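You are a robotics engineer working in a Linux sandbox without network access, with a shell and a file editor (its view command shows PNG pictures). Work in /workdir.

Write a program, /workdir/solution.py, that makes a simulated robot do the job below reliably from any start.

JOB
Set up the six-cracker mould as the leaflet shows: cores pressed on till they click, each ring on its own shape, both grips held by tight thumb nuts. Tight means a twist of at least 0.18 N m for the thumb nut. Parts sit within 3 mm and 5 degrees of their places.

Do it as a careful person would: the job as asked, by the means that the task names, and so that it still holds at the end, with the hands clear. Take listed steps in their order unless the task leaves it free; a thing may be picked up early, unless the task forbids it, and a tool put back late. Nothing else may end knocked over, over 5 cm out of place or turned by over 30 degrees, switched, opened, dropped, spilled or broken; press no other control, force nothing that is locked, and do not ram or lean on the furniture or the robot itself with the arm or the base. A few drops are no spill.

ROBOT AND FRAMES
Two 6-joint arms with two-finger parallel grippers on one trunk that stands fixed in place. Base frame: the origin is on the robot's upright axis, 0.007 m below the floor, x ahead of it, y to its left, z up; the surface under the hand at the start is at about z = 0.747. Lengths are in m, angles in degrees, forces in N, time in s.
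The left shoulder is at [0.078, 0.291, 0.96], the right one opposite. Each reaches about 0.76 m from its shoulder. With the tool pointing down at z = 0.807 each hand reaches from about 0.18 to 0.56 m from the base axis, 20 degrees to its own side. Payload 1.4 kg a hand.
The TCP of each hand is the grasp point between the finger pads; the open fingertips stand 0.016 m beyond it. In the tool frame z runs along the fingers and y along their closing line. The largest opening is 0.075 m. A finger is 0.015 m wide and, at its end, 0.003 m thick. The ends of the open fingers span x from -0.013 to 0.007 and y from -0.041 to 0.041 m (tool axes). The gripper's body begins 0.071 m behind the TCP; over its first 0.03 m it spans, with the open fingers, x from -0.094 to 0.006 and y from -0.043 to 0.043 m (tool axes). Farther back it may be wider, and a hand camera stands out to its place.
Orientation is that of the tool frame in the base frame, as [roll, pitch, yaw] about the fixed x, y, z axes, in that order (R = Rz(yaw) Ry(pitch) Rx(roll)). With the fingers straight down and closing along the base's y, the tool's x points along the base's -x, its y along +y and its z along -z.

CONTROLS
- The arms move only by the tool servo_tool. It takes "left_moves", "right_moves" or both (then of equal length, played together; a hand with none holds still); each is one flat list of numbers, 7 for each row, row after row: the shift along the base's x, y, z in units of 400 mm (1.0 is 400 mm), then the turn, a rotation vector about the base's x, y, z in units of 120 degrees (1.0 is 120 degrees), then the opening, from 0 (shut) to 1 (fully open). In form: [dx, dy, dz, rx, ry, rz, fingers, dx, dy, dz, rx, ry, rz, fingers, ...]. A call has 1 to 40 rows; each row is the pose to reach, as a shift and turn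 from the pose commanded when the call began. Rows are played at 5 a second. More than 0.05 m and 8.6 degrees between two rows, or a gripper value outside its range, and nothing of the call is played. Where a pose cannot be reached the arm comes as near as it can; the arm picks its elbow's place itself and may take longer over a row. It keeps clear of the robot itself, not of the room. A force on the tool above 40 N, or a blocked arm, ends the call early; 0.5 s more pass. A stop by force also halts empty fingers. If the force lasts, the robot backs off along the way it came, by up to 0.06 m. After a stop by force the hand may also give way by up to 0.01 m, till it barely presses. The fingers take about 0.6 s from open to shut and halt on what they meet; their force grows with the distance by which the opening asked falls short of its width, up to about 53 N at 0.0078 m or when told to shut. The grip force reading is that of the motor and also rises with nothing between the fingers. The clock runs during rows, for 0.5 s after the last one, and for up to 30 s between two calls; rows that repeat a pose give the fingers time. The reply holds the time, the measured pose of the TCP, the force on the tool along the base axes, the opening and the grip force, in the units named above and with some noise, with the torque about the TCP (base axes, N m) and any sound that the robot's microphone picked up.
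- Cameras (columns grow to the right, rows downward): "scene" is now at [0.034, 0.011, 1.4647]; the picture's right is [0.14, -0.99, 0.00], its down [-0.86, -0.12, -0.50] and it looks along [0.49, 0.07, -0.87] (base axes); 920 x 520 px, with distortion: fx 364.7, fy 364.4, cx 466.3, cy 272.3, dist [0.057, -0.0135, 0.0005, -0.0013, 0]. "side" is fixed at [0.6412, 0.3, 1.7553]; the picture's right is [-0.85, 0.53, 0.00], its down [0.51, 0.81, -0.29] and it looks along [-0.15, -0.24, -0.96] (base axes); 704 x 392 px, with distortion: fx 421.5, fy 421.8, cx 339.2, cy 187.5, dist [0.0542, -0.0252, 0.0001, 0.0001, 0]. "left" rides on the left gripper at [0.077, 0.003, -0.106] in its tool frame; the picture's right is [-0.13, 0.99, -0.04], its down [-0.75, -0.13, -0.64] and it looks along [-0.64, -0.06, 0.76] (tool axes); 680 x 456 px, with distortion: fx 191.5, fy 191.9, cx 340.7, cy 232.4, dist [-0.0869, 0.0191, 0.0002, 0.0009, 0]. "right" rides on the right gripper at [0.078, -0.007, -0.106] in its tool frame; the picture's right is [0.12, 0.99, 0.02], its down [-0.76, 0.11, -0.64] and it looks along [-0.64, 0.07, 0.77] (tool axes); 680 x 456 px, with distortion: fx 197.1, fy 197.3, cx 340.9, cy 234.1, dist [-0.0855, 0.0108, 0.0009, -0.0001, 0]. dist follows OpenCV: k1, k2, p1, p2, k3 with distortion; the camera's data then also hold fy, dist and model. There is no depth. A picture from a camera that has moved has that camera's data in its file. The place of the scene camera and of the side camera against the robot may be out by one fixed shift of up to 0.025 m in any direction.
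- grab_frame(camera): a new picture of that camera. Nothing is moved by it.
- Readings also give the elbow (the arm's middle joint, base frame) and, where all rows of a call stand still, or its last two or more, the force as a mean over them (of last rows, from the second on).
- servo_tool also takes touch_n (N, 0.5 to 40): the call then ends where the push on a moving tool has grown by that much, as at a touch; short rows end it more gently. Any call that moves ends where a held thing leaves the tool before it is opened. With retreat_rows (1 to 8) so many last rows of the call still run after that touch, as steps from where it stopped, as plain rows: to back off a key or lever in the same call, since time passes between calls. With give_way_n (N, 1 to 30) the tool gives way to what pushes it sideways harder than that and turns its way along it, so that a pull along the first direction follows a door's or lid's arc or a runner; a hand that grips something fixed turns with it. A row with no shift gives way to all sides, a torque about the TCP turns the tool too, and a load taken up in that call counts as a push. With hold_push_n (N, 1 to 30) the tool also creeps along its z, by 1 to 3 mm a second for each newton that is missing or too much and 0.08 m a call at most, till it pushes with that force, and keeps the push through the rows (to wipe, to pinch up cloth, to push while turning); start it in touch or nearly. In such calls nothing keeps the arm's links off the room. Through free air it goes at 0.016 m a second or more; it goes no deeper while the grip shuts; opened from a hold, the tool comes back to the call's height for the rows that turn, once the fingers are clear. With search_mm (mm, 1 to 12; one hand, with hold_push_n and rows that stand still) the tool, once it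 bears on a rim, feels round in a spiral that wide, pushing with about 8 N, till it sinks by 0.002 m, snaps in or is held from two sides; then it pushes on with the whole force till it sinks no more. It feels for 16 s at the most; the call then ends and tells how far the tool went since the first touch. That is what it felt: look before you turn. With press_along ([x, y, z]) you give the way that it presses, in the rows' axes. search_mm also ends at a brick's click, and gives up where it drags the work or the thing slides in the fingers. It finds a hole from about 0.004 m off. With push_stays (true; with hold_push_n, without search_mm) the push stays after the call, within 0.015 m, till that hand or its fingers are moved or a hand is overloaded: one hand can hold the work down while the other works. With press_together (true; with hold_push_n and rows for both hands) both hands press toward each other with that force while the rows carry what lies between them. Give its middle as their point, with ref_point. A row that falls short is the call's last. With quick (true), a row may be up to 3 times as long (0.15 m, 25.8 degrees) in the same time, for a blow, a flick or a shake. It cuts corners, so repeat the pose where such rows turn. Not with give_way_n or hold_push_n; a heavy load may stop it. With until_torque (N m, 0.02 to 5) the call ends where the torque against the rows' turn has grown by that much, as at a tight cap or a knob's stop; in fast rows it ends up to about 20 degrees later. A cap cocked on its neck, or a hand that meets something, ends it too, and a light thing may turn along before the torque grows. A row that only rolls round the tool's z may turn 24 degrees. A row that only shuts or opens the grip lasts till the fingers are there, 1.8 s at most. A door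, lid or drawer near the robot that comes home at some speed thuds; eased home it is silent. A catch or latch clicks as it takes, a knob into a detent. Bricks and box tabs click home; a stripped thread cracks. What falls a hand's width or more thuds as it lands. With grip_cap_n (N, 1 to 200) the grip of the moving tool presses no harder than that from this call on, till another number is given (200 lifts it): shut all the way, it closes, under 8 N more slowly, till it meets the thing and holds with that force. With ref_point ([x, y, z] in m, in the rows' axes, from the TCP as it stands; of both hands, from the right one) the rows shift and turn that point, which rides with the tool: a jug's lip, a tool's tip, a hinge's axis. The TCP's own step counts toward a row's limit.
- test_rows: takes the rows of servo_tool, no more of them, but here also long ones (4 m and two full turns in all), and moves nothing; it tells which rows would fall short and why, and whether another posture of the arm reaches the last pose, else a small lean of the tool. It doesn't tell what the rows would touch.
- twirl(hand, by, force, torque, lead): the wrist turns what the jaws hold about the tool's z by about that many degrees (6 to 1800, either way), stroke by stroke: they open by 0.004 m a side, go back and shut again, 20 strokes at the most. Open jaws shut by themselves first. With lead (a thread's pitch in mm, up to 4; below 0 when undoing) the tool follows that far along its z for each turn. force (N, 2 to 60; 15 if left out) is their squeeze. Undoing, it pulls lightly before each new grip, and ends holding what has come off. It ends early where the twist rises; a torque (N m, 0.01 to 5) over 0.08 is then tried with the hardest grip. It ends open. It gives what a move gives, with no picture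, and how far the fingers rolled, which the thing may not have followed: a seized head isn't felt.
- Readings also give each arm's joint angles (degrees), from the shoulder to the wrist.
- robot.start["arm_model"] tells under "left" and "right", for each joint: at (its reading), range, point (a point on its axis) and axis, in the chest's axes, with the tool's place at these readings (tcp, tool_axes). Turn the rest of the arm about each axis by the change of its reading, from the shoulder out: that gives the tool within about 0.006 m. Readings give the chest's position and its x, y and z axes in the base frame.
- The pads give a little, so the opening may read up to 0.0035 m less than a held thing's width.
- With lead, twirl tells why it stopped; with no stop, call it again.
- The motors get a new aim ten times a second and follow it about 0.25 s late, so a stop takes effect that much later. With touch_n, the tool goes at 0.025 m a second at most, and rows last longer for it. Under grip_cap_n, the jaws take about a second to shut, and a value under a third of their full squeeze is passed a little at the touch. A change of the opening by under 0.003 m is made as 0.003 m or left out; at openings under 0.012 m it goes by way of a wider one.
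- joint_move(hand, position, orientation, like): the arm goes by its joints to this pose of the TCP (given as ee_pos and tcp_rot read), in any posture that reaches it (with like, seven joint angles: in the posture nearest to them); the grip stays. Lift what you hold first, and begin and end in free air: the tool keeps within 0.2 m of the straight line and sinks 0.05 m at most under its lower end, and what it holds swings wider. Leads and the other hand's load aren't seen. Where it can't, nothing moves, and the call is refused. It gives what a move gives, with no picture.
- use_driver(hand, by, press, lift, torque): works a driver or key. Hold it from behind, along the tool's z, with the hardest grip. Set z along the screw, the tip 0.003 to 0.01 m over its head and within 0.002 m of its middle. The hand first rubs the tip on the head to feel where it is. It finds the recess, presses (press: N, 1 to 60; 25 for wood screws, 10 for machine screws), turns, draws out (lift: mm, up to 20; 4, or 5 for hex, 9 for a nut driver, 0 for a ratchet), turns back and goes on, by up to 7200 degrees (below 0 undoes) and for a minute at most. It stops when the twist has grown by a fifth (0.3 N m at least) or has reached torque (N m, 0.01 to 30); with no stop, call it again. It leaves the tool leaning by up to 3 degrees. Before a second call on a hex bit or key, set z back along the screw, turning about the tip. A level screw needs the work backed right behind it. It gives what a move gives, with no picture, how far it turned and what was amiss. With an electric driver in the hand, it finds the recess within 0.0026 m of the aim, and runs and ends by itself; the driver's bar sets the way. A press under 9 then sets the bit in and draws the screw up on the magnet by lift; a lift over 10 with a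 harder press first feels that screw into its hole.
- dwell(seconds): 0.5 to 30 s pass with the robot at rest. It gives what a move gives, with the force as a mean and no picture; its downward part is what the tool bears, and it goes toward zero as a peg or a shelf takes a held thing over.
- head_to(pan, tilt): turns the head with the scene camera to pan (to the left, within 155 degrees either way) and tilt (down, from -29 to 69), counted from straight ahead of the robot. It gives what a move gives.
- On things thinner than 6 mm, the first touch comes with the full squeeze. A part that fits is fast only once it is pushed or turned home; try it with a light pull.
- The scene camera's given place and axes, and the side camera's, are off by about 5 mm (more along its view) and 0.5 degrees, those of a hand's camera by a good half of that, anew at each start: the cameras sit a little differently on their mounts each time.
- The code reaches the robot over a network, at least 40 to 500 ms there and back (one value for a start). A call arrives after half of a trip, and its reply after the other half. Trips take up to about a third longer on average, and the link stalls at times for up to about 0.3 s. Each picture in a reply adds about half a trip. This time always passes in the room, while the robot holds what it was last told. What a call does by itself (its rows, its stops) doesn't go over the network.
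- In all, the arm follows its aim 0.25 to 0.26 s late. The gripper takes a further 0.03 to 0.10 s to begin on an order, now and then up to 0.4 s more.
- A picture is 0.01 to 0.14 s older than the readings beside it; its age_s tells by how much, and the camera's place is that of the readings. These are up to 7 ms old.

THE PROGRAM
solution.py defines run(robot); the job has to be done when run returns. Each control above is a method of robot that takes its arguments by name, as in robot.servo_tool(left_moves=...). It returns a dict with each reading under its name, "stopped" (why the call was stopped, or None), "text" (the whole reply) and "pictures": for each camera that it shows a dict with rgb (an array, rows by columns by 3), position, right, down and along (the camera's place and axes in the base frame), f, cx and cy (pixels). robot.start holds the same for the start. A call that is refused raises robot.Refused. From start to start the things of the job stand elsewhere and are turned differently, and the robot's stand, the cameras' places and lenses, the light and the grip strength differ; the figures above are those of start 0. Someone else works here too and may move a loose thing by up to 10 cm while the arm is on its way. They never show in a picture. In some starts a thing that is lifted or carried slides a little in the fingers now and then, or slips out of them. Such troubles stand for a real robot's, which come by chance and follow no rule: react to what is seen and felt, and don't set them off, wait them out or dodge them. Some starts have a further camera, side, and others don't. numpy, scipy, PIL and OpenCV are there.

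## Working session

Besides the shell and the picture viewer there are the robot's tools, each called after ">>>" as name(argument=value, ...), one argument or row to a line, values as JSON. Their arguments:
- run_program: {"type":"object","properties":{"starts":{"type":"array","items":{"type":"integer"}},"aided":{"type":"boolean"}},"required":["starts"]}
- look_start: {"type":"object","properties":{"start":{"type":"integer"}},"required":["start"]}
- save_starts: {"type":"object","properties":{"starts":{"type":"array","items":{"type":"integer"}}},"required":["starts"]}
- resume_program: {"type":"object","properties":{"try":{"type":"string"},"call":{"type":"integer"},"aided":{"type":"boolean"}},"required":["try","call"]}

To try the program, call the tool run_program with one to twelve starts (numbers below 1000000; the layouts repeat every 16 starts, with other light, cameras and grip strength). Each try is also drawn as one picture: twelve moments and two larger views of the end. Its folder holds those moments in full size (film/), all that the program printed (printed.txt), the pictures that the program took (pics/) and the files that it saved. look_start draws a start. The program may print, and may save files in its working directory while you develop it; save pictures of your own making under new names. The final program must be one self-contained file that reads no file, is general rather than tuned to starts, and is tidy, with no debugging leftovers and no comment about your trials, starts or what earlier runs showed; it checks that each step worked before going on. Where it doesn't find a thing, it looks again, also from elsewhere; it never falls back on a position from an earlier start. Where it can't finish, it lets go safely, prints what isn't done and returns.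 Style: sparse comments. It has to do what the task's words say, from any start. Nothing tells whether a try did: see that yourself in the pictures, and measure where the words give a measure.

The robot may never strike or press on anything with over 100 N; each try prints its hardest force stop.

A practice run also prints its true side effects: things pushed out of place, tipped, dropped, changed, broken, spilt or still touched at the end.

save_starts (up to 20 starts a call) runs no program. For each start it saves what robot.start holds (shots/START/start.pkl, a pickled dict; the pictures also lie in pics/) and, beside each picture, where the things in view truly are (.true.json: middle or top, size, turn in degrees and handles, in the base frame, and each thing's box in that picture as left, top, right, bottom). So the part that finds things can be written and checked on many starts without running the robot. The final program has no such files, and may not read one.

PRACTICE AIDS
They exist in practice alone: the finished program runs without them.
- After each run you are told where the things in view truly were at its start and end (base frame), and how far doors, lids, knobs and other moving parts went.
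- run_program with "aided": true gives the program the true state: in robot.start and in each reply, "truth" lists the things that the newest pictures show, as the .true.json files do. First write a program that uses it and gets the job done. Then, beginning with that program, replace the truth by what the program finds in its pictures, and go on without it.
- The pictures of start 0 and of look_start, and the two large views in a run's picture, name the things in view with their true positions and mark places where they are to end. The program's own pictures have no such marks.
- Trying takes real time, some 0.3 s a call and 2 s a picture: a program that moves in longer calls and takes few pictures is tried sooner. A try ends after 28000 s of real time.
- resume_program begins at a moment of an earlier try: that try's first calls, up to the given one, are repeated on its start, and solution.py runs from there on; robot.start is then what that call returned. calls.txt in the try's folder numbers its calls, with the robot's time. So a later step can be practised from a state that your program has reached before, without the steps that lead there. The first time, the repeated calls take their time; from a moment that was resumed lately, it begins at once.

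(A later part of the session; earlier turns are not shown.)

```bash
cd /workdir && cat dev/src/g_plan.py dev/src/h_cell.py
```

```text
# ---------------------------------------------------------------- choosing grasps and places

LEANS = rad(np.arange(0, 51, 5))
AZIMUTHS = rad(np.arange(0, 360, 15))
PLAY = np.array([0.010, 0.0065, 0.004])
WALL_OPENING = 0.023
Move = namedtuple("Move", "cost arm part lean pick place seat by_ends", defaults=[None] * 7)
NO_MOVE = Move(np.inf)


def cheapest(moves):
    return min(moves, key=lambda move: move.cost, default=NO_MOVE)


def hand_points(arm, opening):
    """Points on the hand, each with the room it needs below and beside it."""
    rows = []
    for back in (0, 0.004, 0.008, 0.013, 0.019, 0.027, 0.037, 0.047, 0.057, 0.064, 0.069, 0.071, 0.082):
        rear, outer = -np.interp(back, (0, 0.057, 0.066, 0.071), (0.004, 0.057, 0.073, 0.095)), opening / 2 + 0.003 + 0.26 * back
        for x, y in ((0.007, opening / 2), (rear, opening / 2), (0.007, outer), (rear / 2, outer), (rear, outer)):
            rows += [(x, side * y, 0.015 - back, 0.05 * back, 0.07 * back) for side in (-1, 1)]
    rows += [(x, y, -0.071, 0.005, 0.008) for x in (-0.094, -0.07, 0.006) for y in np.linspace(-0.043, 0.043, 5)]
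    rows += [(x, y, -0.1, 0.005, 0.008) for x in (-0.094, 0.006) for y in (-0.043, 0, 0.043)]
    for lens in (arm.mount[:3, 3], (0.075, 0, -0.114)):
        rows += [(*lens, 0.015, 0.011), (*lens, 0.008, 0.018)]
    return np.array(rows + [(*-TOOL, 0.055, 0.045)])


def tip_drop(lean):
    """How far the finger tips reach below the pinch."""
    return 0.007 * np.cos(lean) + 0.006 * abs(np.sin(lean))


class Room:
    """For any point over the bench, how far it is sideways from the nearest thing that reaches its height.

    One part may be left out. Where a hand sees that part sunk into the board, it sees all round it as much lower."""

    def __init__(self, bench, but=None):
        heights = bench.relief(but)
        self.corner, self.levels = bench.corner, np.unique(heights[::2, ::2])
        cells = (cv2.distanceTransform((heights <= z).astype(np.uint8), cv2.DIST_L2, 5) for z in (0, *self.levels))
        self.fields = np.array([cv2.convertScaleAbs(np.minimum(distances, 85), alpha=3) for distances in cells])
        if but:
            self.levels -= np.clip(bench.level(but.middle) + 0.0005 - but.points[:, 2].min(), 0, 0.004)

    def free(self, X, below=0.0):
        i, j = np.moveaxis(np.clip((X - self.corner)[..., :2] / MAP_CELL + 0.5, 0, MAP_SIZE - 1).astype(int), -1, 0)
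        return (self.fields[np.searchsorted(self.levels, X[..., 2] - below), i, j] / 3 - 0.5) * MAP_CELL

    def clearance(self, T, points):
        return (self.free(apply(T, points[:, :3]), points[:, 3]) - points[:, 4]).min(-1)

    def rate(self, arm, T, width):
        """The cost of each hand pose round something of this width, infinite where it won't do, and the opening to use."""
        openings = np.clip(width + 2 * PLAY, 0, FULL_GAP)
        costs, reached = np.full(T.shape[:-2] + PLAY.shape, np.inf), arm.spare(T) > rad(1.5)
        for i, opening in enumerate(openings):
            room, spare = np.minimum(self.clearance(T[reached], hand_points(arm, opening)), PLAY[i]), arm.spare(T[reached], opening)
            cost = 3 * (1 - room / PLAY[0]) ** 4 + 5 * np.maximum(1 - room / 0.003, 0) + 2 * np.maximum(1 - spare / rad(14), 0) ** 2
            costs[..., i][reached] = np.where((room > 0) & (spare > rad(1.5)), cost, np.inf)
        return costs.min(-1), openings[costs.argmin(-1)]


def lean_cost(lean):
    return ((lean - rad(20)) / rad(30)) ** 2


def vagueness(arm, lean, T):
    """A hand that leans far sees poorly what it holds, and a stretched arm comes to rest far off its aim."""
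    return 1.5 * max((lean - rad(35)) / rad(7), 0) ** 2 + 4 * max(1 - arm.spare(T) / rad(8), 0)


def grasps(part, T, leans, by_ends=False):
    """Hand poses, by lean and azimuth, that take a part at pose T. A lying one is first taken towards its lower end."""
    leans, along = np.reshape(leans, (-1, 1)), angle_of(T[:, 2])
    if abs(T[2, 2]) >= 0.5:
        level = T if T[2, 2] > 0 else T @ pose(R=rot_x(np.pi))
        return level @ hand_pose(part.pinch, part.azimuths, leans)
    point = T[:3, 3] + np.maximum(tip_drop(leans) + 0.0012 - part.half_width, 0)[..., None] * UP
    if by_ends:
        aside = np.outer([0, 0.004, -0.004] * 2, heading(along + np.pi / 2))
        return hand_pose(point + aside + 0.0015 * UP, along + np.repeat([np.pi / 2, -np.pi / 2], 3), leans)
    return hand_pose(point + 0.002 * T[:3, 2], along + np.array([np.pi, 0]), leans)


def wall_pose(point, azimuth, lean, roll, opening=0.0):
    """The hand, rolled onto its side, with the tip of its lower finger at a point."""
    return hand_pose(point, azimuth, lean, roll) @ pose([0.004, np.sign(roll) * opening / 2, -0.007])


class Planner:
    """The ways to move one part, as things lie now. It is not put down near a part that is to be shunned."""

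    def __init__(self, bench, hands, part, shunned=None):
        self.bench, self.hands, self.part, self.shunned, self.room = bench, hands, part, shunned, Room(bench, part)
        xs, ys = (np.arange(-half + 0.024, half - 0.02, 0.016) for half in bench.board_half)
        spots = apply(bench.board, list(itertools.product(xs, ys, [0])))
        around = self.space(spots) - part.half_width
        good = (around > 0.011) & ~bench.in_lane(spots, part) & (norm((spots - part.middle)[:, :2], axis=1) > 0.02 * (part.failures > 0))
        self.spots = spots[good]
        self.spot_costs = 2 * np.maximum(1 - around[good] / 0.045, 0) ** 2 + norm(self.spots - part.middle, axis=1)
        self.whim, self.rated = np.random.default_rng(part.failures), {}

    def space(self, X):
        """The free board round these points."""
        space = np.minimum(self.room.free(X + 0.003 * UP), self.bench.inset(X))
        return np.minimum(space, norm(X - self.shunned.middle, axis=-1) - self.shunned.half_width - 0.04) if self.shunned else space

    def rate(self, arm, T, by_ends=False):
        """After failures some chance enters, so that another way gets tried."""
        costs = self.room.rate(arm, T, self.part.width(by_ends))[0]
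        return costs + 0.5 * min(self.part.failures, 3) * self.whim.random(costs.shape)

    def best_by_lean(self, arm, T, leans):
        poses = grasps(self.part, T, leans)
        ahead = poses[..., 1, 1] * np.cos(arm.bearing(T[:3, 3])) - poses[..., 0, 1] * np.sin(arm.bearing(T[:3, 3]))
        costs = self.rate(arm, poses) + 0.3 * (1 - ahead)
        return costs.min(1), poses[np.arange(len(poses)), costs.argmin(1)]

    def seatings(self, seats):
        """For each arm and lean, the best way into one of the seats, as yet without a pick."""
        for arm in self.hands:
            ways = [(*self.best_by_lean(arm, self.bench.plate @ seat.place, LEANS), seat) for seat in seats]
            for i, lean in enumerate(LEANS):
                move = cheapest(Move(costs[i] + lean_cost(lean) + vagueness(arm, lean, places[i]), arm, self.part, lean, None, places[i], seat)
                                for costs, places, seat in ways)
                if move.cost < np.inf:
                    yield move

    def to_seat(self, seats):
        moves = []
        for move in self.seatings(seats):
            (cost,), (pick,) = self.best_by_lean(move.arm, self.part.T, move.lean)
            moves.append(move._replace(cost=move.cost + cost, pick=pick))
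        return cheapest(moves)

    def spot_poses(self, lean, lying):
        height = max(tip_drop(lean) + 0.0012, self.part.half_width) if lying else self.part.half_height + self.part.pinch[2]
        return hand_pose(self.spots[:, None] + height * UP, AZIMUTHS, lean)

    def rate_spots(self, arm, lean, lying, by_ends=False):
        key = (arm, lean, lying, by_ends)
        if key not in self.rated:
            self.rated[key] = self.rate(arm, self.spot_poses(lean, lying), by_ends)
        return self.rated[key]

    def handiness(self, seats):
        """For each spot and azimuth, the cost of bringing the upright part from there into a seat."""
        seatings = sorted(self.seatings(seats), key=lambda move: move.cost)
        takers = [move for arm in self.hands for move in [m for m in seatings if m.arm is arm][:2]]
        takers = takers or [Move(0, arm, lean=rad(40)) for arm in self.hands]
        costs = np.min([move.cost + self.rate_spots(move.arm, move.lean, False) for move in takers], 0)
        return np.min([np.roll(costs, int(round(a / AZIMUTHS[1])), 1) for a in self.part.azimuths], 0)

    def best_spot(self, arm, lean, lying, later=0, by_ends=False):
        costs = self.rate_spots(arm, lean, lying, by_ends) + later + self.spot_costs[:, None]
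        if self.part.kind == "grip":
            axis = self.spots[:, None, None] + np.linspace(-0.055, 0.055, 7)[:, None] * heading(AZIMUTHS)[:, None]
            costs[self.space(axis).min(-1) < 0.024] = np.inf
        return (costs.min(), self.spot_poses(lean, lying).reshape(-1, 4, 4)[costs.argmin()]) if costs.size else (np.inf, None)

    def to_spot(self, seats):
        """A move to a free spot on the board that leaves the part upright, or a step nearer to that."""
        later = np.minimum(self.handiness(seats), 8)
        if self.part.lying:
            return cheapest(move for arm in self.hands for move in (*self.uprightings(arm, later), *self.turnings(arm, later)))
        moves = []
        for arm in self.hands:
            leans = LEANS[[0, 2, 4, 6, 8, 9, 10]] if self.part.upright else rad([45, 50])
            for lean, cost, pick in zip(leans, *self.best_by_lean(arm, self.part.T, leans)):
                if cost < np.inf:
                    more, place = self.best_spot(arm, lean, False, later) if self.part.upright else self.best_spot(arm, rad(-25), True)
                    moves.append(Move(cost + more + lean_cost(lean), arm, self.part, lean, pick, place))
        return cheapest(moves)

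    def put_aside(self, arm):
        """Where to put down a part that is in the hand, so that it stands if that can be had."""
        axis = arm.hold[:3, 2]
        lean = np.arctan2(-axis[0], -axis[2])
        lying = not rad(-35) < lean < rad(55)
        cost, place = self.best_spot(arm, np.clip(wrap(lean + np.pi / 2, np.pi) if lying else lean, rad(-35), rad(50)), lying)
        return place if cost < np.inf else None

    def by_wall(self, arm):
        """How to take a ring by its near wall: the hand's pose open and shut, the ring's pose in it, and where to put it down."""
        ring, ways = self.part, []
        turn, lean, height = mesh(rad([0, 10, -10, 20, -20]), rad(np.arange(20, 66, 5)), (0.005, 0.009, 0.013))
        for normal, roll in itertools.product(ring.body.normals, rad([90, -90])):
            ahead, foot = -ring.T[:3, :3] @ normal, ring.half_width * normal - ring.half_height * UP
            if ahead @ heading(arm.bearing(ring.middle)) > 0.65:
                tips, azimuth = apply(ring.T, foot) + height[:, None] * UP, angle_of(ahead) + turn
                picks = wall_pose(tips - 0.005 * ahead, azimuth, lean, roll, WALL_OPENING)
                costs = self.room.rate(arm, picks, WALL_OPENING - 2 * PLAY[-1])[0] + 3 * lean + 3 * abs(turn) + 200 * height
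                i = (costs + 0.3 * ring.failures * self.whim.random(costs.shape)).argmin()
                shut = wall_pose(tips[i] - 0.002 * UP, azimuth[i], lean[i], roll)
                ways.append((costs[i], roll, picks[i], shut, inv(wall_pose(foot + height[i] * UP, angle_of(-normal), 0, roll))))
        cost, roll, *poses = min(ways, key=lambda way: way[0], default=(np.inf, 0))
        spot, azimuth, lean = mesh(range(len(self.spots)), AZIMUTHS, rad([0, 10, 20]))
        places = wall_pose(self.spots[spot] + 0.005 * UP - ring.half_width * heading(azimuth), azimuth, lean, roll)
        costs = cost + self.room.rate(arm, places, ring.body.wall)[0] + self.spot_costs[spot] + 2 * lean
        if costs.min(initial=np.inf) == np.inf:
            raise Trouble(f"a {ring.kind} ring is out of reach")
        note('wall', ring.kind, arm.name, 'distance %.3f' % arm.distance(ring.middle), 'lean', deg([np.pi - tilt_of(poses[0]), lean[costs.argmin()], roll]).round(), 'cost %.1f %.1f' % (cost, costs.min()), mm(places[costs.argmin()][:3, 3]))  # dev
        return *poses, places[costs.argmin()]

    def stroke(self, point):
        """The arm, lean and run of azimuths that turn a nut at this point farthest clockwise in one grip."""
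        ways = []
        for arm, lean in itertools.product(self.hands, LEANS):
            azimuths = arm.bearing(point) + rad(np.arange(77, -78, -7))
            costs = self.room.rate(arm, hand_pose(point, azimuths, lean), self.part.width())[0]
            for limit in (0.15, 0.5, 1.2):
                for first, last in np.nonzero(np.diff(np.r_[False, costs < limit, False]))[0].reshape(-1, 2):
                    worth = np.log(last - first) - limit - abs(lean - rad(15)) + 0.2 * self.part.failures * self.whim.random()
                    ways += [(worth, arm, lean, azimuths[first:last])] * int(last - first > 6)
        if not ways:
            raise Trouble("there is no room to turn a nut")
        return max(ways, key=lambda way: way[0])[1:]

    def uprightings(self, arm, later):
        """The hand swings a lying part most of the way up, and it rocks the rest."""
        leans = np.arange(-40, 56, 5)
        picks = grasps(self.part, self.part.T, rad(leans))
        stand = functools.cache(lambda lean: self.best_spot(arm, rad(lean), False, later))
        for ((i, flipped), cost), rest in itertools.product(np.ndenumerate(self.rate(arm, picks)), (0, 5, 10, 15, 20)):
            lean = leans[i] + (90 - rest) * (1 if flipped else -1)
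            if cost < np.inf and -40 <= lean <= 50:
                yield Move(cost + stand(lean)[0] + (rest / 14) ** 2, arm, self.part, rad(leans[i]), picks[i, flipped], stand(lean)[1])

    def turnings(self, arm, later):
        """A lying part, taken by its sides or by its ends, is laid where it can be stood up next."""
        steep = np.min([self.rate_spots(hand, rad(45), True) for hand in self.hands], 0) + later.min(initial=8) + 3
        for by_ends, lean in itertools.product((False, True), rad([-20, 0, 15, 30, 40])):
            picks = grasps(self.part, self.part.T, lean, by_ends)[0]
            for pick, cost in zip(picks, self.rate(arm, picks, by_ends)):
                if cost < np.inf:
                    turn = azimuth_of(pick) - angle_of(-self.part.T[:, 2])
                    more, place = self.best_spot(arm, lean, True, np.roll(steep, round(turn / AZIMUTHS[1]), 1), by_ends)
                    off = norm(apply(pick, PINCH) - self.part.middle)
                    yield Move(cost + more + lean_cost(lean) / 4 + 100 * off, arm, self.part, lean, pick, place, None, by_ends)


# ---------------------------------------------------------------- looking and getting about

# Reach, bearing off the plate, height, azimuth, lean and roll of the views in which a hand gets to know its errors.
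CALIBRATION_VIEWS = [
    (0.50, 0, 0.15, 0, 35, 0), (0.58, 0, 0.12, 0, 45, 0), (0.50, 18, 0.11, -50, 30, 20), (0.44, 12, 0.10, -30, 15, 0),
    (0.38, 25, 0.10, -45, 5, 0), (0.36, 0, 0.17, 0, 35, 0), (0.42, -12, 0.10, 30, 15, 0), (0.50, -14, 0.11, 45, 30, -20),
    (0.53, 0, 0.09, 0, 20, 25), (0.44, 0, 0.08, 0, 0, 0), (0.38, -10, 0.08, 75, -5, 0), (0.52, 5, 0.08, -10, 15, -25)]
WORK_HEIGHT = 0.775
CUBE = np.array(list(itertools.product((-1, 1), repeat=3)))


class Cell:
    """The robot at the bench: what it sees and how it gets about."""

    def __init__(self, robot):
        self.robot, self.arms = robot, [Arm(robot, "left"), Arm(robot, "right")]
        self.palette, self.head_error = Palette(), np.eye(4)
        self.bench, self.hands, self.centre = None, [], np.array([0.6, 0, WORK_HEIGHT])
        self.setbacks, self.whim = 0, np.random.default_rng(0)

    def route(self, arm, goal):
        """Swings to these joint angles, lifted at the shoulder as little as clears everything."""
        ways = [np.array([arm.q, goal]) - [0, lift, 0, 0, 0, 0] for lift in rad([0, 2, 4, 7, 10, 14, 19, 25])]
        blocked = [0]
        if self.bench and arm in self.hands:
            room, points = Room(self.bench, arm.held), hand_points(arm, max(arm.gap, arm.opening))
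            if arm.held:
                load = apply(arm.hold, np.vstack([arm.held.bulk * [share, share, 1] for share in (0.2, 0.6, 1)]))
                points = np.vstack([points, np.pad(load, ((0, 0), (0, 2)))])
            qs = np.array([np.linspace(*way, 30) for way in ways])
            clearance = room.clearance(arm.footing @ forward(arm.side, qs + arm.joint_error(goal, 0)), points + [0, 0, 0, 0.018, 0.012])
            blocked = (clearance < 0).sum(1) + (body_clearance(arm.side, qs, max(arm.gap, arm.opening)) < 0.004).sum(1)
        way = ways[np.argmin(blocked)]
        arm.swing(*(way if way is not ways[0] else []), goal)

    def park(self, arm):
        outward = np.clip(rad(30) - arm.side * arm.bearing(self.centre), 0, rad(50))
        q = np.r_[-outward, rad([-15, 90, 65, 0, 0])]
        if abs(arm.q - q).max() > rad(4):
            self.route(arm, q)

    def approach(self, arm, T, height=0.0, lift=0.0, alone=True):
        """Brings the hand to some height over a pose, and higher still by a lift at the shoulder."""
        for other in self.arms:
            if alone and other is not arm:
                self.park(other)
        self.route(arm, arm.above(arm.solve(T), height) - [0, lift, 0, 0, 0, 0])

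    def overview(self):
        for arm in self.arms:
            self.park(arm)
        picture = self.robot.grab_frame(camera="scene")["pictures"]["scene"]
        view = View(picture, self.head_error @ camera_pose(picture), self.palette)
        view.hide(TRUNK_CORNER * CUBE[1::2], 2)
        for arm in self.arms:
            tool, _, joints = chain(arm.side, arm.q)
            joints = [arm.root - 0.03 * UP, *joints[1:5], apply(tool, PALM.mean(0))]
            for ends in zip(joints, joints[1:]):
                view.hide(np.vstack([end + 0.042 * CUBE for end in ends]), 2)
        return view

    def face_plate(self):
        for pan in (None, 0, 35, -35):
            if pan is not None:
                self.robot.head_to(pan=pan, tilt=50)
            view = self.overview()
            fit = find_plate(view, WORK_HEIGHT, 1, 0.15)
            if fit:
                self.centre = view.on_level(view.project(fit.T[:3, 3]), WORK_HEIGHT)[0]
                self.robot.head_to(pan=float(deg(angle_of(self.centre))), tilt=55)
                return
        raise Trouble("the plate is not to be seen")

    def tour(self, arm):
        """Pictures of the plate from many postures."""
        shots = []
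        for reach, off, height, azimuth, lean, roll in CALIBRATION_VIEWS:
            bearing = arm.bearing(self.centre) - arm.side * rad(off)
            place = (arm.root + min(reach, arm.distance(self.centre) - 0.02) * heading(bearing)) * [1, 1, 0]
            T = hand_pose(place + (WORK_HEIGHT + height) * UP, bearing - arm.side * rad(azimuth), rad(lean), arm.side * rad(roll))
            if arm.spare(T, FULL_GAP) > rad(1):
                self.approach(arm, T)
                shots.append(arm.shoot())
        return shots

    def get_bearings(self):
        """Calibrates the arms and the cameras on the plate and finds the parts."""
        self.face_plate()
        self.hands = [arm for arm in self.arms if arm.distance(self.centre) < 0.8]
        shots, sightings, tips, plate = {arm: self.tour(arm) for arm in self.hands}, [], {}, None
        for arm in self.hands:
            views = [arm.view(*shot) for shot in shots[arm]]
            pixels = find_finger_tips(views, arm.gap)
            if pixels is not None:
                tips[arm] = (views[0], arm.gap, pixels)
            for shot, view in zip(shots[arm], views):
                fit = find_plate(view, WORK_HEIGHT, 1, 1)
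                if fit:
                    sightings.append(Sighting(arm, shot, view, Fit([view], pad_tops(1), fit.T, [1] * 6, reaches=(2, 2))))
                    plate = fit.T
            note('calibration', arm.name, len(views), sum(s.arm is arm for s in sightings), arm in tips)  # dev
            if sum(s.arm is arm for s in sightings) < 5:
                raise Trouble(f"the {arm.name} hand does not find the plate")
        bench = Bench(*calibrate(sightings, tips, plate))
        view = self.overview()
        fit = find_plate(view, bench.plate[2, 3], bench.k, 0.15)
        if not fit:
            raise Trouble("the plate is not to be seen")
        level = pose(fit.T[:3, 3], rot_z(yaw_of(fit.T)))
        error = bench.plate @ inv(Fit([view], pad_tops(bench.k), level, [0.03] * 3 + [1e-4, 1e-4, 0.1], reaches=(2, 2)).T)
        self.head_error, view.T = error @ self.head_error, error @ view.T
        for _ in range(2):
            bench.learn_colours([view])
            bench.find_board(view)
            bench.parts = []
            bench.survey(view)
        for arm in self.hands:
            bench.learn_colours([arm.view(*shot) for shot in shots[arm]])
        bench.map_clutter(view)
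        self.bench = bench

    def survey(self):
        view = self.overview()
        self.bench.track_plate(view)
        self.bench.fit_board(view)
        self.bench.survey(view)
        snap(view, [(p.shape, p.T) for p in self.bench.loose], 'survey', 200)  # dev
        audit(self)  # dev

    def look_at(self, arm, point, side=None, height=0.055):
        """A picture of a point from near by: low down, and from along the line of this azimuth if one is given."""
        beyond, lean, azimuth = mesh((0, 0.025, 0.05), LEANS[::2], AZIMUTHS)
        poses = hand_pose(point + height * UP + beyond[:, None] * heading(azimuth), azimuth, lean)
        costs = Room(self.bench).rate(arm, poses, FULL_GAP)[0] + 3 * (arm.spare(poses, FULL_GAP) < rad(5)) + 20 * beyond
        costs += lean_cost(lean - rad(15)) - 0.3 * np.cos(azimuth - arm.bearing(point)) + 0.5 * self.setbacks * self.whim.random(costs.shape)
        if side is not None:
            costs += 6 * np.sin(azimuth - side) ** 2
        if costs.min() == np.inf:
            raise Trouble("a place cannot be looked at")
        arm.opening = FULL_GAP
        self.approach(arm, poses[costs.argmin()])
        return arm.look()

    def nearest_hand(self, point):
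        return min(self.hands, key=lambda arm: abs(arm.distance(point) - 0.4))

    def sweep(self):
        """The hands look over the board for what the head does not find."""
        bench = self.bench
        for y, x in itertools.product((0.7, 0, -0.7), (-0.7, 0.3)):
            if any(bench.missing(kind) for kind in COUNTS):
                point = apply(bench.board, [*bench.board_half * (x, y), 0])
                arm = self.nearest_hand(point)
                point += (np.clip(arm.distance(point), 0.24, 0.58) - arm.distance(point)) * heading(arm.bearing(point))
                view = self.look_at(arm, point, height=0.14)
                bench.add_missing(view, 0.1, 0.55)
                snap(view, [(p.shape, p.T) for p in bench.loose], 'sweep', 220)  # dev
        bench.search_afield |= any(bench.missing(kind) for kind in COUNTS)

    def sight(self, part, views, radius):
        """Fits a loose part to a hand's pictures of it; tells whether it shows in them."""
        fit = self.bench.match(views, part, views[0].project(part.middle), radius)
        for view in views: snap(view, [(part.shape, fit.T if fit else part.T)], f'{part.kind} {fit.merit if fit else 0:.2f}')  # dev
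        if fit: note('  locate', part.kind, mm(fit.T[:3, 3] - part.middle), 'tilt %.0f merit %.2f' % (deg(tilt_of(fit.T)), fit.merit))  # dev
        if not fit or fit.merit < 0.26:
            return False
        part.T, part.verified = fit.T, True
        return True

    def locate(self, part, views, radius):
        if not self.sight(part, views, radius):
            self.bench.parts.remove(part)
            self.bench.phantoms.append(part.middle)
            raise Trouble(f"a {part.kind} is not where it was seen")

    def inspect(self, core):
        """Tells from two sides whether a core stands or lies, and at which end its hole is."""
        arm = self.nearest_hand(core.middle)
        views = [self.look_at(arm, core.middle, angle_of(core.T[:, 2]) + np.pi / 2 if core.lying else arm.bearing(core.middle) + np.pi / 4)]
        self.bench.align(views[0], core.middle)
        views.append(self.look_at(arm, core.middle, azimuth_of(arm.tool) + np.pi / 2))
        self.locate(core, views, 0.008)
        if hole_darkness(views[0], core)[1] < 0.65 > hole_darkness(views[1], core)[1] and core.lying:
            views = [self.look_at(arm, core.middle, angle_of(core.T[:, 2]), 0.04), *views]
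            self.locate(core, views, 0.003)
        end, squareness, darkness = max((hole_darkness(view, core) for view in views), key=lambda found: found[1])
        note('  hole', arm.name, 'lying' if core.lying else 'standing', 'cos %.2f dark %.2f' % (squareness, darkness))  # dev
        if (darkness > 0.25) == (end > 0):
            core.T = core.T @ pose(R=rot_x(np.pi))
        core.inspected = True
```

```bash
cd /workdir && cat dev/src/i_handling.py dev/src/j_job.py
```

```text
# ---------------------------------------------------------------- handling the parts

class Worker(Cell):
    """The single operations of the job. Each checks its result and raises Trouble if it failed."""

    def regrasp(self, move):
        """The planned grasp adapted to where the part is now seen, and the opening for it."""
        poses = grasps(move.part, move.part.T, move.lean, move.by_ends)[0]
        costs, openings = Room(self.bench, move.part).rate(move.arm, poses, move.part.width(move.by_ends))
        turns = abs(wrap(np.array([azimuth_of(T) for T in poses]) - azimuth_of(move.pick)))
        costs = np.where(turns < rad(50), costs + 3 * turns, np.inf)
        if costs.min() == np.inf:
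            raise Trouble(f"there is no room to take a {move.part.kind}")
        return poses[costs.argmin()], openings[costs.argmin()]

    def take(self, move):
        arm, part = move.arm, move.part
        arm.opening = FULL_GAP
        self.approach(arm, move.pick, 0.04, rad(3.5))
        first = arm.look()
        self.bench.align(first, part.middle)
        self.locate(part, [first], 0.007)
        T, opening = self.regrasp(move)
        arm.fingers(opening)
        for tolerance in (0.003, 0.004, 0.005):
            middle = part.middle
            arm.land(T, 0.04, free=True)
            self.sight(part, [first, arm.look()], 0.003)
            T = shifted(T, part.middle - middle)
            miss = apply(arm.tool, PINCH) - apply(T, PINCH)
            note('  landed', mm(miss @ rot_z(azimuth_of(T))), 'opening', mm(opening))  # dev
            if norm(miss) < tolerance:
                break
            arm.rise(0.03)
        else:
            raise Trouble(f"the hand does not get to a {part.kind}")
        hold = pose((inv(arm.tool) @ part.T)[:3, 3] * [1, 0, 1], (inv(T) @ part.T)[:3, :3])
        if not arm.clasp(part.width(move.by_ends)):
            raise Trouble(f"the fingers did not close on a {part.kind}")
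        arm.held, arm.hold = part, hold
        arm.rise(0.04)
        self.check_hold(arm, arm.look(), 0.002, 0.0015)

    def check_hold(self, arm, view, level_sigma, height_sigma):
        """Fits the held part anew, for it may have slid in the fingers."""
        part = arm.held
        if not arm.gripping:
            raise Trouble(f"a {part.kind} slipped out of the fingers")
        sigma = [level_sigma, 0.0003, height_sigma, 0.005, 0.04, 0.01]
        fit = Fit([view], part.shape, view.tool @ arm.hold, sigma, reaches=(8, 5, 3, 2), axes=rot_z(azimuth_of(view.tool)))
        snap(view, [(part.shape, fit.T)], f'held {fit.merit:.2f} {fit.count}')  # dev
        d = difference(fit.T, view.tool @ arm.hold).reshape(2, 3) @ rot_z(azimuth_of(view.tool)); note('  held', mm(d[0]), deg(d[1]).round(1), 'merit %.2f' % fit.merit, 'gap', mm(arm.gap - arm.width))  # dev
        if part.kind == "nut":
            arm.hold = inv(view.tool) @ find_bore(view, part, view.tool @ arm.hold)[0]
        elif fit.merit > 0.3:
            arm.hold = inv(view.tool) @ fit.T

    def let_go(self, arm):
        """Takes the load off the arm, opens as far as there is room and lifts the hand away."""
        part, arm.held = arm.held, None
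        arm.relax()
        arm.fingers(Room(self.bench, part).rate(arm, shifted(arm.tool, 0.004 * UP), arm.gap + 0.001)[1])
        arm.rise(0.035)

    def set_down(self, arm, place):
        part = arm.held
        self.approach(arm, place, 0.04)
        self.check_hold(arm, arm.look(), 0.001, 0.002)
        T = shifted(place, (self.bench.board[2, 3] - 0.003 - apply(place @ arm.hold, part.bulk)[:, 2].min()) * UP)
        arm.land(T, 0.04)
        arm.bear(arm.solve(T), 1.5)
        note('  set down', mm(difference(arm.tool, T)[:3]), 'tilt %.0f' % deg(tilt_of(part.T)))  # dev
        self.let_go(arm)
        part.settle(self.bench.board[2, 3])

    def plate_seen(self, view):
        """The plate's pose as it appears to a hand, with that arm's errors in it."""
        fit = self.bench.fit_plate(view, [0.004, 0.004, 0.004, 0.008, 0.008, 0.015], (12, 8, 5, 3, 2))
        if fit.count < 25 or fit.found < 0.3:
            raise Trouble("the hand does not find the plate")
        return fit.T

    def sight_seat(self, arm, seat):
        """The plate, the held part's offset from its seat, and the direction from that part to the camera."""
        view = arm.look()
        self.check_hold(arm, view, 0.0007, 0.002)
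        plate, middle = self.plate_seen(view), (view.tool @ arm.hold)[:3, 3]
        return plate, middle - (plate @ seat.place)[:3, 3], (view.eye - middle) / norm(view.eye - middle)

    def insert(self, move):
        """Brings the held part onto its pin, pad or stud, and returns the joint angles at which it is home.

        One camera tells poorly how far off a small part is held. One that misses rests at a known height, which tells it."""
        arm, part, seat = move.arm, move.part, move.seat
        self.approach(arm, move.place, seat.clear + 0.03)
        arm.land(shifted(move.place, (seat.clear + 0.01) * UP), 0.02, free=True)
        plate = self.sight_seat(arm, seat)[0]
        note('  plate seen', mm(difference(plate @ seat.place, self.bench.plate @ seat.place)))  # dev
        T, drift, doubt, arm.sounds = move.place, np.zeros(3), 12.0 * seat.small, []
        for step in seat.tries:
            T = seat.hand_for(plate, T, arm.hold)
            aside = step * heading(azimuth_of(T))
            home = shifted(T, aside - drift)
            arm.land(shifted(home, (seat.entry - 0.003) * UP), seat.clear - seat.entry + 0.022)
            arm.bear(arm.solve(home), 3)
            seen, off, sight = self.sight_seat(arm, seat)
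            moved = ((seen - plate) @ seat.place)[:3, 3] * [1, 1, 0]
            axes = rot_z(azimuth_of(T)); note('  peck', self.robot.n, part.kind, mm(off @ axes), 'aimed', mm(step), 'drift', mm(drift @ axes)[:2], 'moved', mm(moved @ axes)[:2], 'motor', mm(difference(arm.tool, home)[:3] @ axes))  # dev
            plate, drift = shifted(plate, moved), drift + 0.4 * np.clip(off + moved - aside, -0.003, 0.003) * [1, 1, 0]
            height = seat.clear - 0.006
            while not seat.small and seat.sunk < off[2] < height:
                arm.wiggle(shifted(home, off[2] * UP), 3)
                arm.bear(arm.solve(home), 3)
                height, off = off[2] - 0.001, self.sight_seat(arm, seat)[1]
                note('  wiggle', self.robot.n, part.kind, mm(off @ axes))  # dev
            if off[2] < seat.sunk and norm(off[:2]) < 0.006 and (not seat.small or norm(np.cross(off - 0.001 * UP, sight)) < 0.003):
                seat.part, part.seat, part.failures = part, seat, 0
                return arm.solve(home)
            if abs(seat.entry - off[2]) < 0.0035:
                gain = doubt * sight[2] / (doubt * sight[2] ** 2 + 1)
                arm.hold, doubt = shifted(arm.hold, gain * (seat.entry - off[2]) * sight @ T[:3, :3]), doubt * (1 - gain * sight[2]) / 2
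            arm.rise(max(seat.entry - off[2], 0) + 0.008)
        raise Trouble(f"the {seat} does not go on")

    def press(self, arm, seat, home):
        for force in (13, 20, 26, 31, 35):
            if arm.sounds or arm.bear(home, force, may_stop=True)["stopped"]:
                break
            note('  press', force, arm.sounds, self.robot.last[arm.name + '_contact_force'], mm(difference(arm.tool, arm.true_pose(home))[:3]))  # dev
        seat.done = any("snap" in sound or "click" in sound for sound in arm.sounds)
        arm.bear(home, 0)

    def press_again(self, seat):
        """Takes hold of a part that is not quite home and presses it once more."""
        part = seat.part
        move = Planner(self.bench, self.hands, part).to_seat([seat])
        if move.cost == np.inf:
            raise Trouble(f"the {seat} is out of reach")
        arm = move.arm
        arm.opening = self.regrasp(move)[1]
        self.approach(arm, move.place, 0.035)
        T = self.plate_seen(arm.look()) @ inv(self.bench.plate) @ move.place
        arm.land(T)
        home, arm.hold, arm.sounds = arm.solve(T), inv(T) @ part.T, []
        if arm.clasp(part.width()) and part.kind == "core":
            self.press(arm, seat, home)
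            low = arm.tool[2, 3]
            arm.bear(home, -4)
            seat.done |= arm.tool[2, 3] < low + 0.004
            arm.bear(home, 3)
        elif arm.gripping:
            arm.wiggle(T, 3)
            arm.bear(home, 8)
        self.let_go(arm)
        self.confirm(arm, seat)

    def confirm(self, arm, seat):
        """Looks whether a part that the hand has left sits as it should."""
        part, view = seat.part, arm.look()
        part.T, place = self.bench.plate @ seat.place, self.plate_seen(view) @ seat.place
        shape = [part.body.filled()] if part.body.wall else part.shape
        fit = Fit([view], shape, place, [0.0007, 0.0007, 0.003, 0.04, 0.04, 0.03], self.bench.solids(part), (6, 4, 2))
        off = inv(place) @ fit.T
        snap(view, [(shape, fit.T)], f'seated {fit.merit:.2f}')  # dev
        note('  confirm', self.robot.n, seat, mm(off[:3, 3]), 'tilt %.1f merit %.2f' % (deg(tilt_of(off)), fit.merit))  # dev
        if fit.merit < 0.18 and not seat.done:
            seat.vacate()
            raise Trouble(f"the {seat} has left its place")
        if not seat.small:
            seat.done = off[2, 3] < seat.sunk and tilt_of(off) < rad(4.5)
        if not seat.done and part.kind != "nut":
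            raise Trouble(f"the {seat} is not home")

    def put_in(self, move):
        arm, seat = move.arm, move.seat
        home = self.insert(move)
        if seat.kind == "core":
            self.press(arm, seat, home)
        self.let_go(arm)
        self.confirm(arm, seat)

    def tighten(self, seat):
        """Runs a nut down its stud, stroke by stroke, and twists it tight."""
        nut = seat.part
        pinch = seat.place[:3, 3] + nut.pinch + (0.002 - self.bench.k * NUT_TRAVEL) * UP
        arm, lean, azimuths = Planner(self.bench, self.hands, nut).stroke(apply(self.bench.plate, pinch))
        note('tighten', seat, arm.name, deg(lean).round(), deg(azimuths[[0, -1]]).round())  # dev
        opening = arm.opening = nut.width() + 0.014
        self.approach(arm, hand_pose(apply(self.bench.plate, pinch), azimuths[0], lean), 0.035)
        point = apply(self.plate_seen(arm.look()), pinch)
        arm.land(hand_pose(point, azimuths[0], lean))
        turned_by, idle_twists = 0.0, [0.08]
        for _ in range(60):
            if not arm.clasp(nut.width(), 40):
                break
            note('  grip', self.robot.n, mm(apply(arm.tool, PINCH) - point), mm(arm.gap), 'twist', arm.twist)  # dev
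            stopped = servo({arm: arm.tracing(hand_pose(point, azimuths, lean), 2)}, may_stop=True, until_torque=0.21)["stopped"]
            turned_by += wrap(azimuths[0] - azimuth_of(arm.tool))
            note('  stroke', self.robot.n, deg(turned_by).round(), mm(apply(arm.tool, PINCH) - point), 'twist', arm.twist, (stopped or '')[:18])  # dev
            if stopped or arm.twist > np.median(idle_twists) + 0.12:
                seat.done = self.twist_tight(arm, point, lean, azimuths, opening, np.median(idle_twists))
            else:
                idle_twists.append(arm.twist)
            if seat.done or turned_by > rad(9 * 360):
                break
            self.swing_back(arm, point, lean, azimuths[0], opening)
        self.let_go(arm)
        self.confirm(arm, seat)
        if not seat.done:
            raise Trouble(f"the {seat} does not get tight")

    def swing_back(self, arm, point, lean, azimuth, opening):
        """Opens, and turns the hand about a nut to a new azimuth."""
        arm.relax(opening)
        turn = wrap(azimuth - azimuth_of(arm.tool))
        shares = np.linspace(0, 1, int(abs(turn) / rad(7)) + 3)
        heights = 0.005 * np.minimum(3 * np.sin(np.pi * shares), 1)[:, None]
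        servo({arm: arm.tracing(hand_pose(point + heights * UP, azimuth + (shares - 1) * turn, lean))})
        for _ in range(3):
            short = point[2] - apply(arm.tool, PINCH)[2]
            if abs(short) > 0.0025:
                servo({arm: [arm.above(arm.aim, short)] * 2})

    def twist_tight(self, arm, point, lean, azimuths, opening, idle_twist):
        """Turns on in small steps until the twist is well over the one asked for; tells whether it got there."""
        start = min(azimuths.mean() + rad(25), azimuths[0])
        self.swing_back(arm, point, lean, start, opening)
        arm.fingers(0)
        twists = [0.0]
        for azimuth in np.arange(start, max(start - rad(70), azimuths[-1]), -rad(3)):
            servo({arm: arm.tracing(hand_pose(point, azimuth - rad([0, 3]), lean))})
            twists.append(arm.twist - max(idle_twist, 0.08))
            if np.mean(twists[-2:]) > FIRM_TWIST or (len(twists) > 6 and max(twists[-3:]) < 0.06):
                break
        note('  twists', np.array(twists), idle_twist, arm.sounds)  # dev
        return np.mean(twists[-2:]) > FIRM_TWIST

    def plate_holds(self, distance):
        """How each hand takes the plate to slide it: by a near dowel, or by the grip on that."""
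        bench, room = self.bench, Room(self.bench)
        for arm, seat in zip(self.arms, bench.steps[2]):
            height, width = (0.008, 0.036) if seat.part else (0.005, 0.006)
            poses = bench.plate @ hand_pose(bench.k * np.array([-DOWEL_X, -arm.side * STUD_Y, height]), 0, LEANS)
            costs, openings = room.rate(arm, poses, bench.k * width)
            costs[arm.spare(shifted(poses, (distance + 0.015) * bench.plate[:3, 0])) < 0] += 10
            best = (costs + lean_cost(LEANS - rad(25))).argmin()
            if costs[best] == np.inf:
                raise Trouble("there is no room to take the plate")
            yield arm, poses[best], openings[best], bench.k * width

    def slide_plate(self, distance):
        """Both hands lead the plate away from the robot by a distance."""
        bench, way, holds = self.bench, self.bench.plate[:3, 0], {}
        for arm, T, opening, width in list(self.plate_holds(distance)):
            arm.opening = opening
            self.approach(arm, T, 0.035, alone=False)
            holds[arm] = self.plate_seen(arm.look()) @ inv(bench.plate) @ T
            arm.land(holds[arm])
            note('  at plate', mm(difference(arm.tool, holds[arm])[:3]))  # dev
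            if not arm.clasp(width):
                raise Trouble("the fingers did not close on the plate")
            note('slide', mm(distance), arm.name, deg(np.pi - tilt_of(T)).round(), mm(arm.gap), 'board', mm(bench.board[:2, 3]))  # dev
        told = np.zeros(2)
        for _ in range(5):
            short = distance - np.array([(arm.tool - T)[:3, 3] @ way for arm, T in holds.items()])
            note('  short', mm(short), 'told', mm(told))  # dev
            if short.mean() * np.sign(distance) < 0.007:
                break
            goal = np.clip(told + short * (0.6 if told.any() else 1), distance - 0.035, distance + 0.035)
            steps, told = np.linspace(told, goal, int(abs(short).max() / 0.004) + 3).T, goal
            servo({arm: [arm.leading(T, s, distance, way) for s in own] for (arm, T), own in zip(holds.items(), steps)})
        servo({arm: np.linspace(arm.aim, arm.q, 4) for arm in holds})
        bench.move_plate(shifted(bench.plate, np.mean([(arm.tool - T)[:3, 3] for arm, T in holds.items()], 0)))
        for arm in holds:
            self.let_go(arm)

    def fetch(self, ring):
        """Takes a ring that is too far to be spanned by its near wall, and puts it down within reach."""
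        arm = min(self.hands, key=lambda hand: hand.distance(ring.middle))
        arm.opening = FULL_GAP
        self.approach(arm, Planner(self.bench, self.hands, ring).by_wall(arm)[0], 0, rad(6))
        self.locate(ring, [arm.look()], 0.015)
        astride, shut, hold, place = Planner(self.bench, self.hands, ring).by_wall(arm)
        arm.opening = WALL_OPENING
        self.approach(arm, astride, 0, rad(3.5))
        arm.land(astride, 0.025)
        note('  at wall', mm(difference(arm.tool, astride)[:3])); snap(arm.look(), [(ring.shape, ring.T)], 'wall')  # dev
        arm.bear(arm.solve(shut), 0.5)
        ring.verified = False
        if not arm.clasp(ring.body.wall + 0.001, 30):
            raise Trouble(f"the fingers missed the wall of a {ring.kind} ring")
        note('  wall gap', mm(arm.gap), mm(difference(arm.tool, shut)[:3])); snap(arm.look(), [(ring.shape, arm.tool @ hold)], 'wall')  # dev
        arm.held, arm.hold = ring, hold
        arm.rise(0.03)
        self.check_hold(arm, arm.look(), 0.003, 0.004)
        self.set_down(arm, place)

    def recover(self):
        """Puts down what a hand still holds and lifts the hands off the work."""
        for arm in self.arms:
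            arm.read(self.robot.dwell(seconds=0.5))
            part = arm.held
            if part and not part.seat and arm.gripping:
                arm.relax()
                arm.rise(0.03)
                place = Planner(self.bench, self.hands, part).put_aside(arm)
                if place is not None:
                    self.set_down(arm, place)
            if self.bench and arm.tool[2, 3] < self.bench.plate[2, 3] + 0.05:
                self.let_go(arm)
            arm.held = None


# ---------------------------------------------------------------- the job

EASY_REACH = {"grip": 0.60, "nut": 0.575}
MOST_SETBACKS, MOST_ROUNDS = 8, 40


class Job(Worker):
    """Decides what to do next."""

    busy = origin = None

    @property
    def drawn(self):
        return -(inv(self.origin) @ self.bench.plate)[0, 3]

    def within_reach(self, seat, draw=0.0):
        point = apply(self.bench.plate, seat.place[:3, 3] - [draw, 0, 0])
        return min(arm.distance(point) for arm in self.hands) < EASY_REACH.get(seat.kind, 0.62)

    def plan_draw(self, seats):
        """Settles how far the plate is to be drawn up to bring these seats within easy reach."""
        draw = min((d for d in np.arange(0, 0.12, 0.005) if all(self.within_reach(seat, d) for seat in seats)), default=0.12)
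        self.bench.draw = draw if draw > 0.017 and len(self.hands) > 1 else 0.0
        note('k %.3f draw %.3f' % (self.bench.k, self.bench.draw), 'board', mm(self.bench.board_half))  # dev

    def deliver(self, part, seats, shunned=None):
        """Brings a part into one of the seats by as many moves as that needs; with no seats, just out of the way."""
        self.busy = part
        for _ in range(5):
            if not part.inspected:
                self.inspect(part)
            planner = Planner(self.bench, self.hands, part, shunned)
            move = planner.to_seat(seats) if part.upright else NO_MOVE
            if move.cost > 3:
                detour = planner.to_spot(seats)
                move = cheapest([move, detour._replace(cost=detour.cost + 1.5)])
            note('MOVE', self.robot.n, part.kind, mm(part.middle), 'tilt %.0f' % deg(tilt_of(part.T)), 'cost %.1f' % move.cost, move.cost < np.inf and (move.arm.name, int(round(deg(move.lean))), int(deg(azimuth_of(move.pick))), str(move.seat), mm(move.place[:3, 3]).tolist(), int(deg(azimuth_of(move.place))), int(180 - deg(tilt_of(move.place)))))  # dev
            if move.cost == np.inf:
                return False
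            self.take(move)
            if move.seat:
                self.put_in(move)
                return True
            self.set_down(move.arm, move.place)
            if not seats:
                return True
        raise Trouble(f"a {part.kind} does not get to its place")

    def make_room(self, part):
        """Moves one of a part's neighbours away from it; tells whether there was one that could be moved."""
        others = sorted((other for other in self.bench.loose if other is not part), key=lambda other: other.distance(part.middle))
        return any(self.deliver(other, [], part) for other in others if other.distance(part.middle) < part.half_width + 0.04)

    def draw_plate(self):
        """Clears the way for the plate, and once that is clear draws it up."""
        bench = self.bench
        self.sweep()
        parts = [part for part in sorted(bench.loose, key=lambda p: p.failures)
                 if part.kind != "grip" and part.failures < 3 and (bench.in_lane(part.middle, part) or bench.on_brink(part))]
        if not any(self.deliver(part, []) for part in parts) and not any(map(self.make_room, parts)):
            self.slide_plate(-bench.draw)
            bench.draw = 0.0

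    def free(self, part):
        """Does something about a part that cannot be taken as it lies; tells whether there was anything to do."""
        bench, arm = self.bench, self.nearest_hand(part.middle)
        self.busy = part
        if part.kind in SIDES and arm.distance(part.middle) > 0.62:
            self.fetch(part)
        elif not part.verified:
            self.locate(part, [self.look_at(arm, part.middle, height=0.08)], 0.025)
        elif self.drawn > 0.015 and bench.over_plate(part.middle + (part.half_width + 0.025) * bench.plate[:3, 0]):
            self.slide_plate(min(self.drawn, 0.03))
        else:
            return self.make_room(part)
        return True

    def advance(self, step):
        """Does one thing towards a step of the leaflet."""
        bench = self.bench
        for seat in step:
            if seat.part and not seat.finished:
                self.busy = seat.part
                return self.tighten(seat) if seat.kind == "nut" else self.press_again(seat)
        seats = [seat for seat in step if not seat.part and (not bench.draw or seat.kind == "core" and self.within_reach(seat))]
        if not seats:
            return self.draw_plate()
        parts = [part for part in bench.loose if any(seat.kind == part.kind for seat in seats)]
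        parts.sort(key=lambda p: (p.failures, not bench.on_brink(p), p.lying, self.nearest_hand(p.middle).distance(p.middle)))
        if any(self.deliver(part, [seat for seat in seats if seat.kind == part.kind]) for part in parts) or any(map(self.free, parts)):
            return None
        bench.phantoms = []
        self.sweep()
        raise Trouble(f"no part for the {seats[0]} can be had")

    def attempt(self, action, *arguments):
        """Tries an action and tells whether it worked; after a failure the hands are brought clear."""
        self.busy = None
        try:
            action(*arguments)
        except (Trouble, self.robot.Refused) as trouble:
            note('TROUBLE', self.robot.n, trouble, [f.name for f in _tb.extract_tb(trouble.__traceback__)][1:])  # dev
            self.setbacks += 1
            if self.busy:
                self.busy.failures += 1
            if self.setbacks > MOST_SETBACKS:
                raise
            print(f"Trying again: {trouble}")
            self.attempt(self.recover)
            return False
        return True

    def insist(self, action):
        while not self.attempt(action):
            continue
        self.setbacks = 0

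    def complete(self, step):
        if self.bench.steps.index(step) < self.skip: return  # dev
        for _ in range(MOST_ROUNDS):
            if all(seat.finished for seat in step):
                return
            self.attempt(self.survey)
            save(self, ' '.join(str(int(sum(s.done for s in st))) for st in self.bench.steps))  # dev
            if self.attempt(self.advance, step):
                self.setbacks = 0
        raise Trouble("a step of the leaflet makes no headway")

    def put_back(self):
        self.survey()
        if self.drawn > 0.03:
            self.slide_plate(self.drawn - 0.01)
            self.survey()

    def prepare(self):
        self.insist(self.get_bearings)
        self.attempt(self.sweep)
        self.origin = self.bench.plate
        self.plan_draw([seat for seat in self.bench.seats if seat.kind != "nut"])

    def assemble(self):
        *steps, nuts = self.bench.steps
        for step in steps:
            self.complete(step)
        self.plan_draw([seat for seat in nuts if not seat.part])
        self.complete(nuts)
        self.insist(self.put_back)

    def withdraw(self):
        for action in (self.recover, self.overview):
            with contextlib.suppress(Trouble, self.robot.Refused):
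                action()


def run(robot):
    job = Job(robot)
    try:
        job.prepare()
        job.assemble()
    except (Trouble, robot.Refused) as trouble:
        print(f"Stopping: {trouble}")
        job.withdraw()
    undone = [str(seat) for seat in (job.bench.seats if job.bench else sum(leaflet_steps(1), [])) if not seat.done]
    print("Not done: " + ", ".join(undone) if undone else "The mould is set up.")
```

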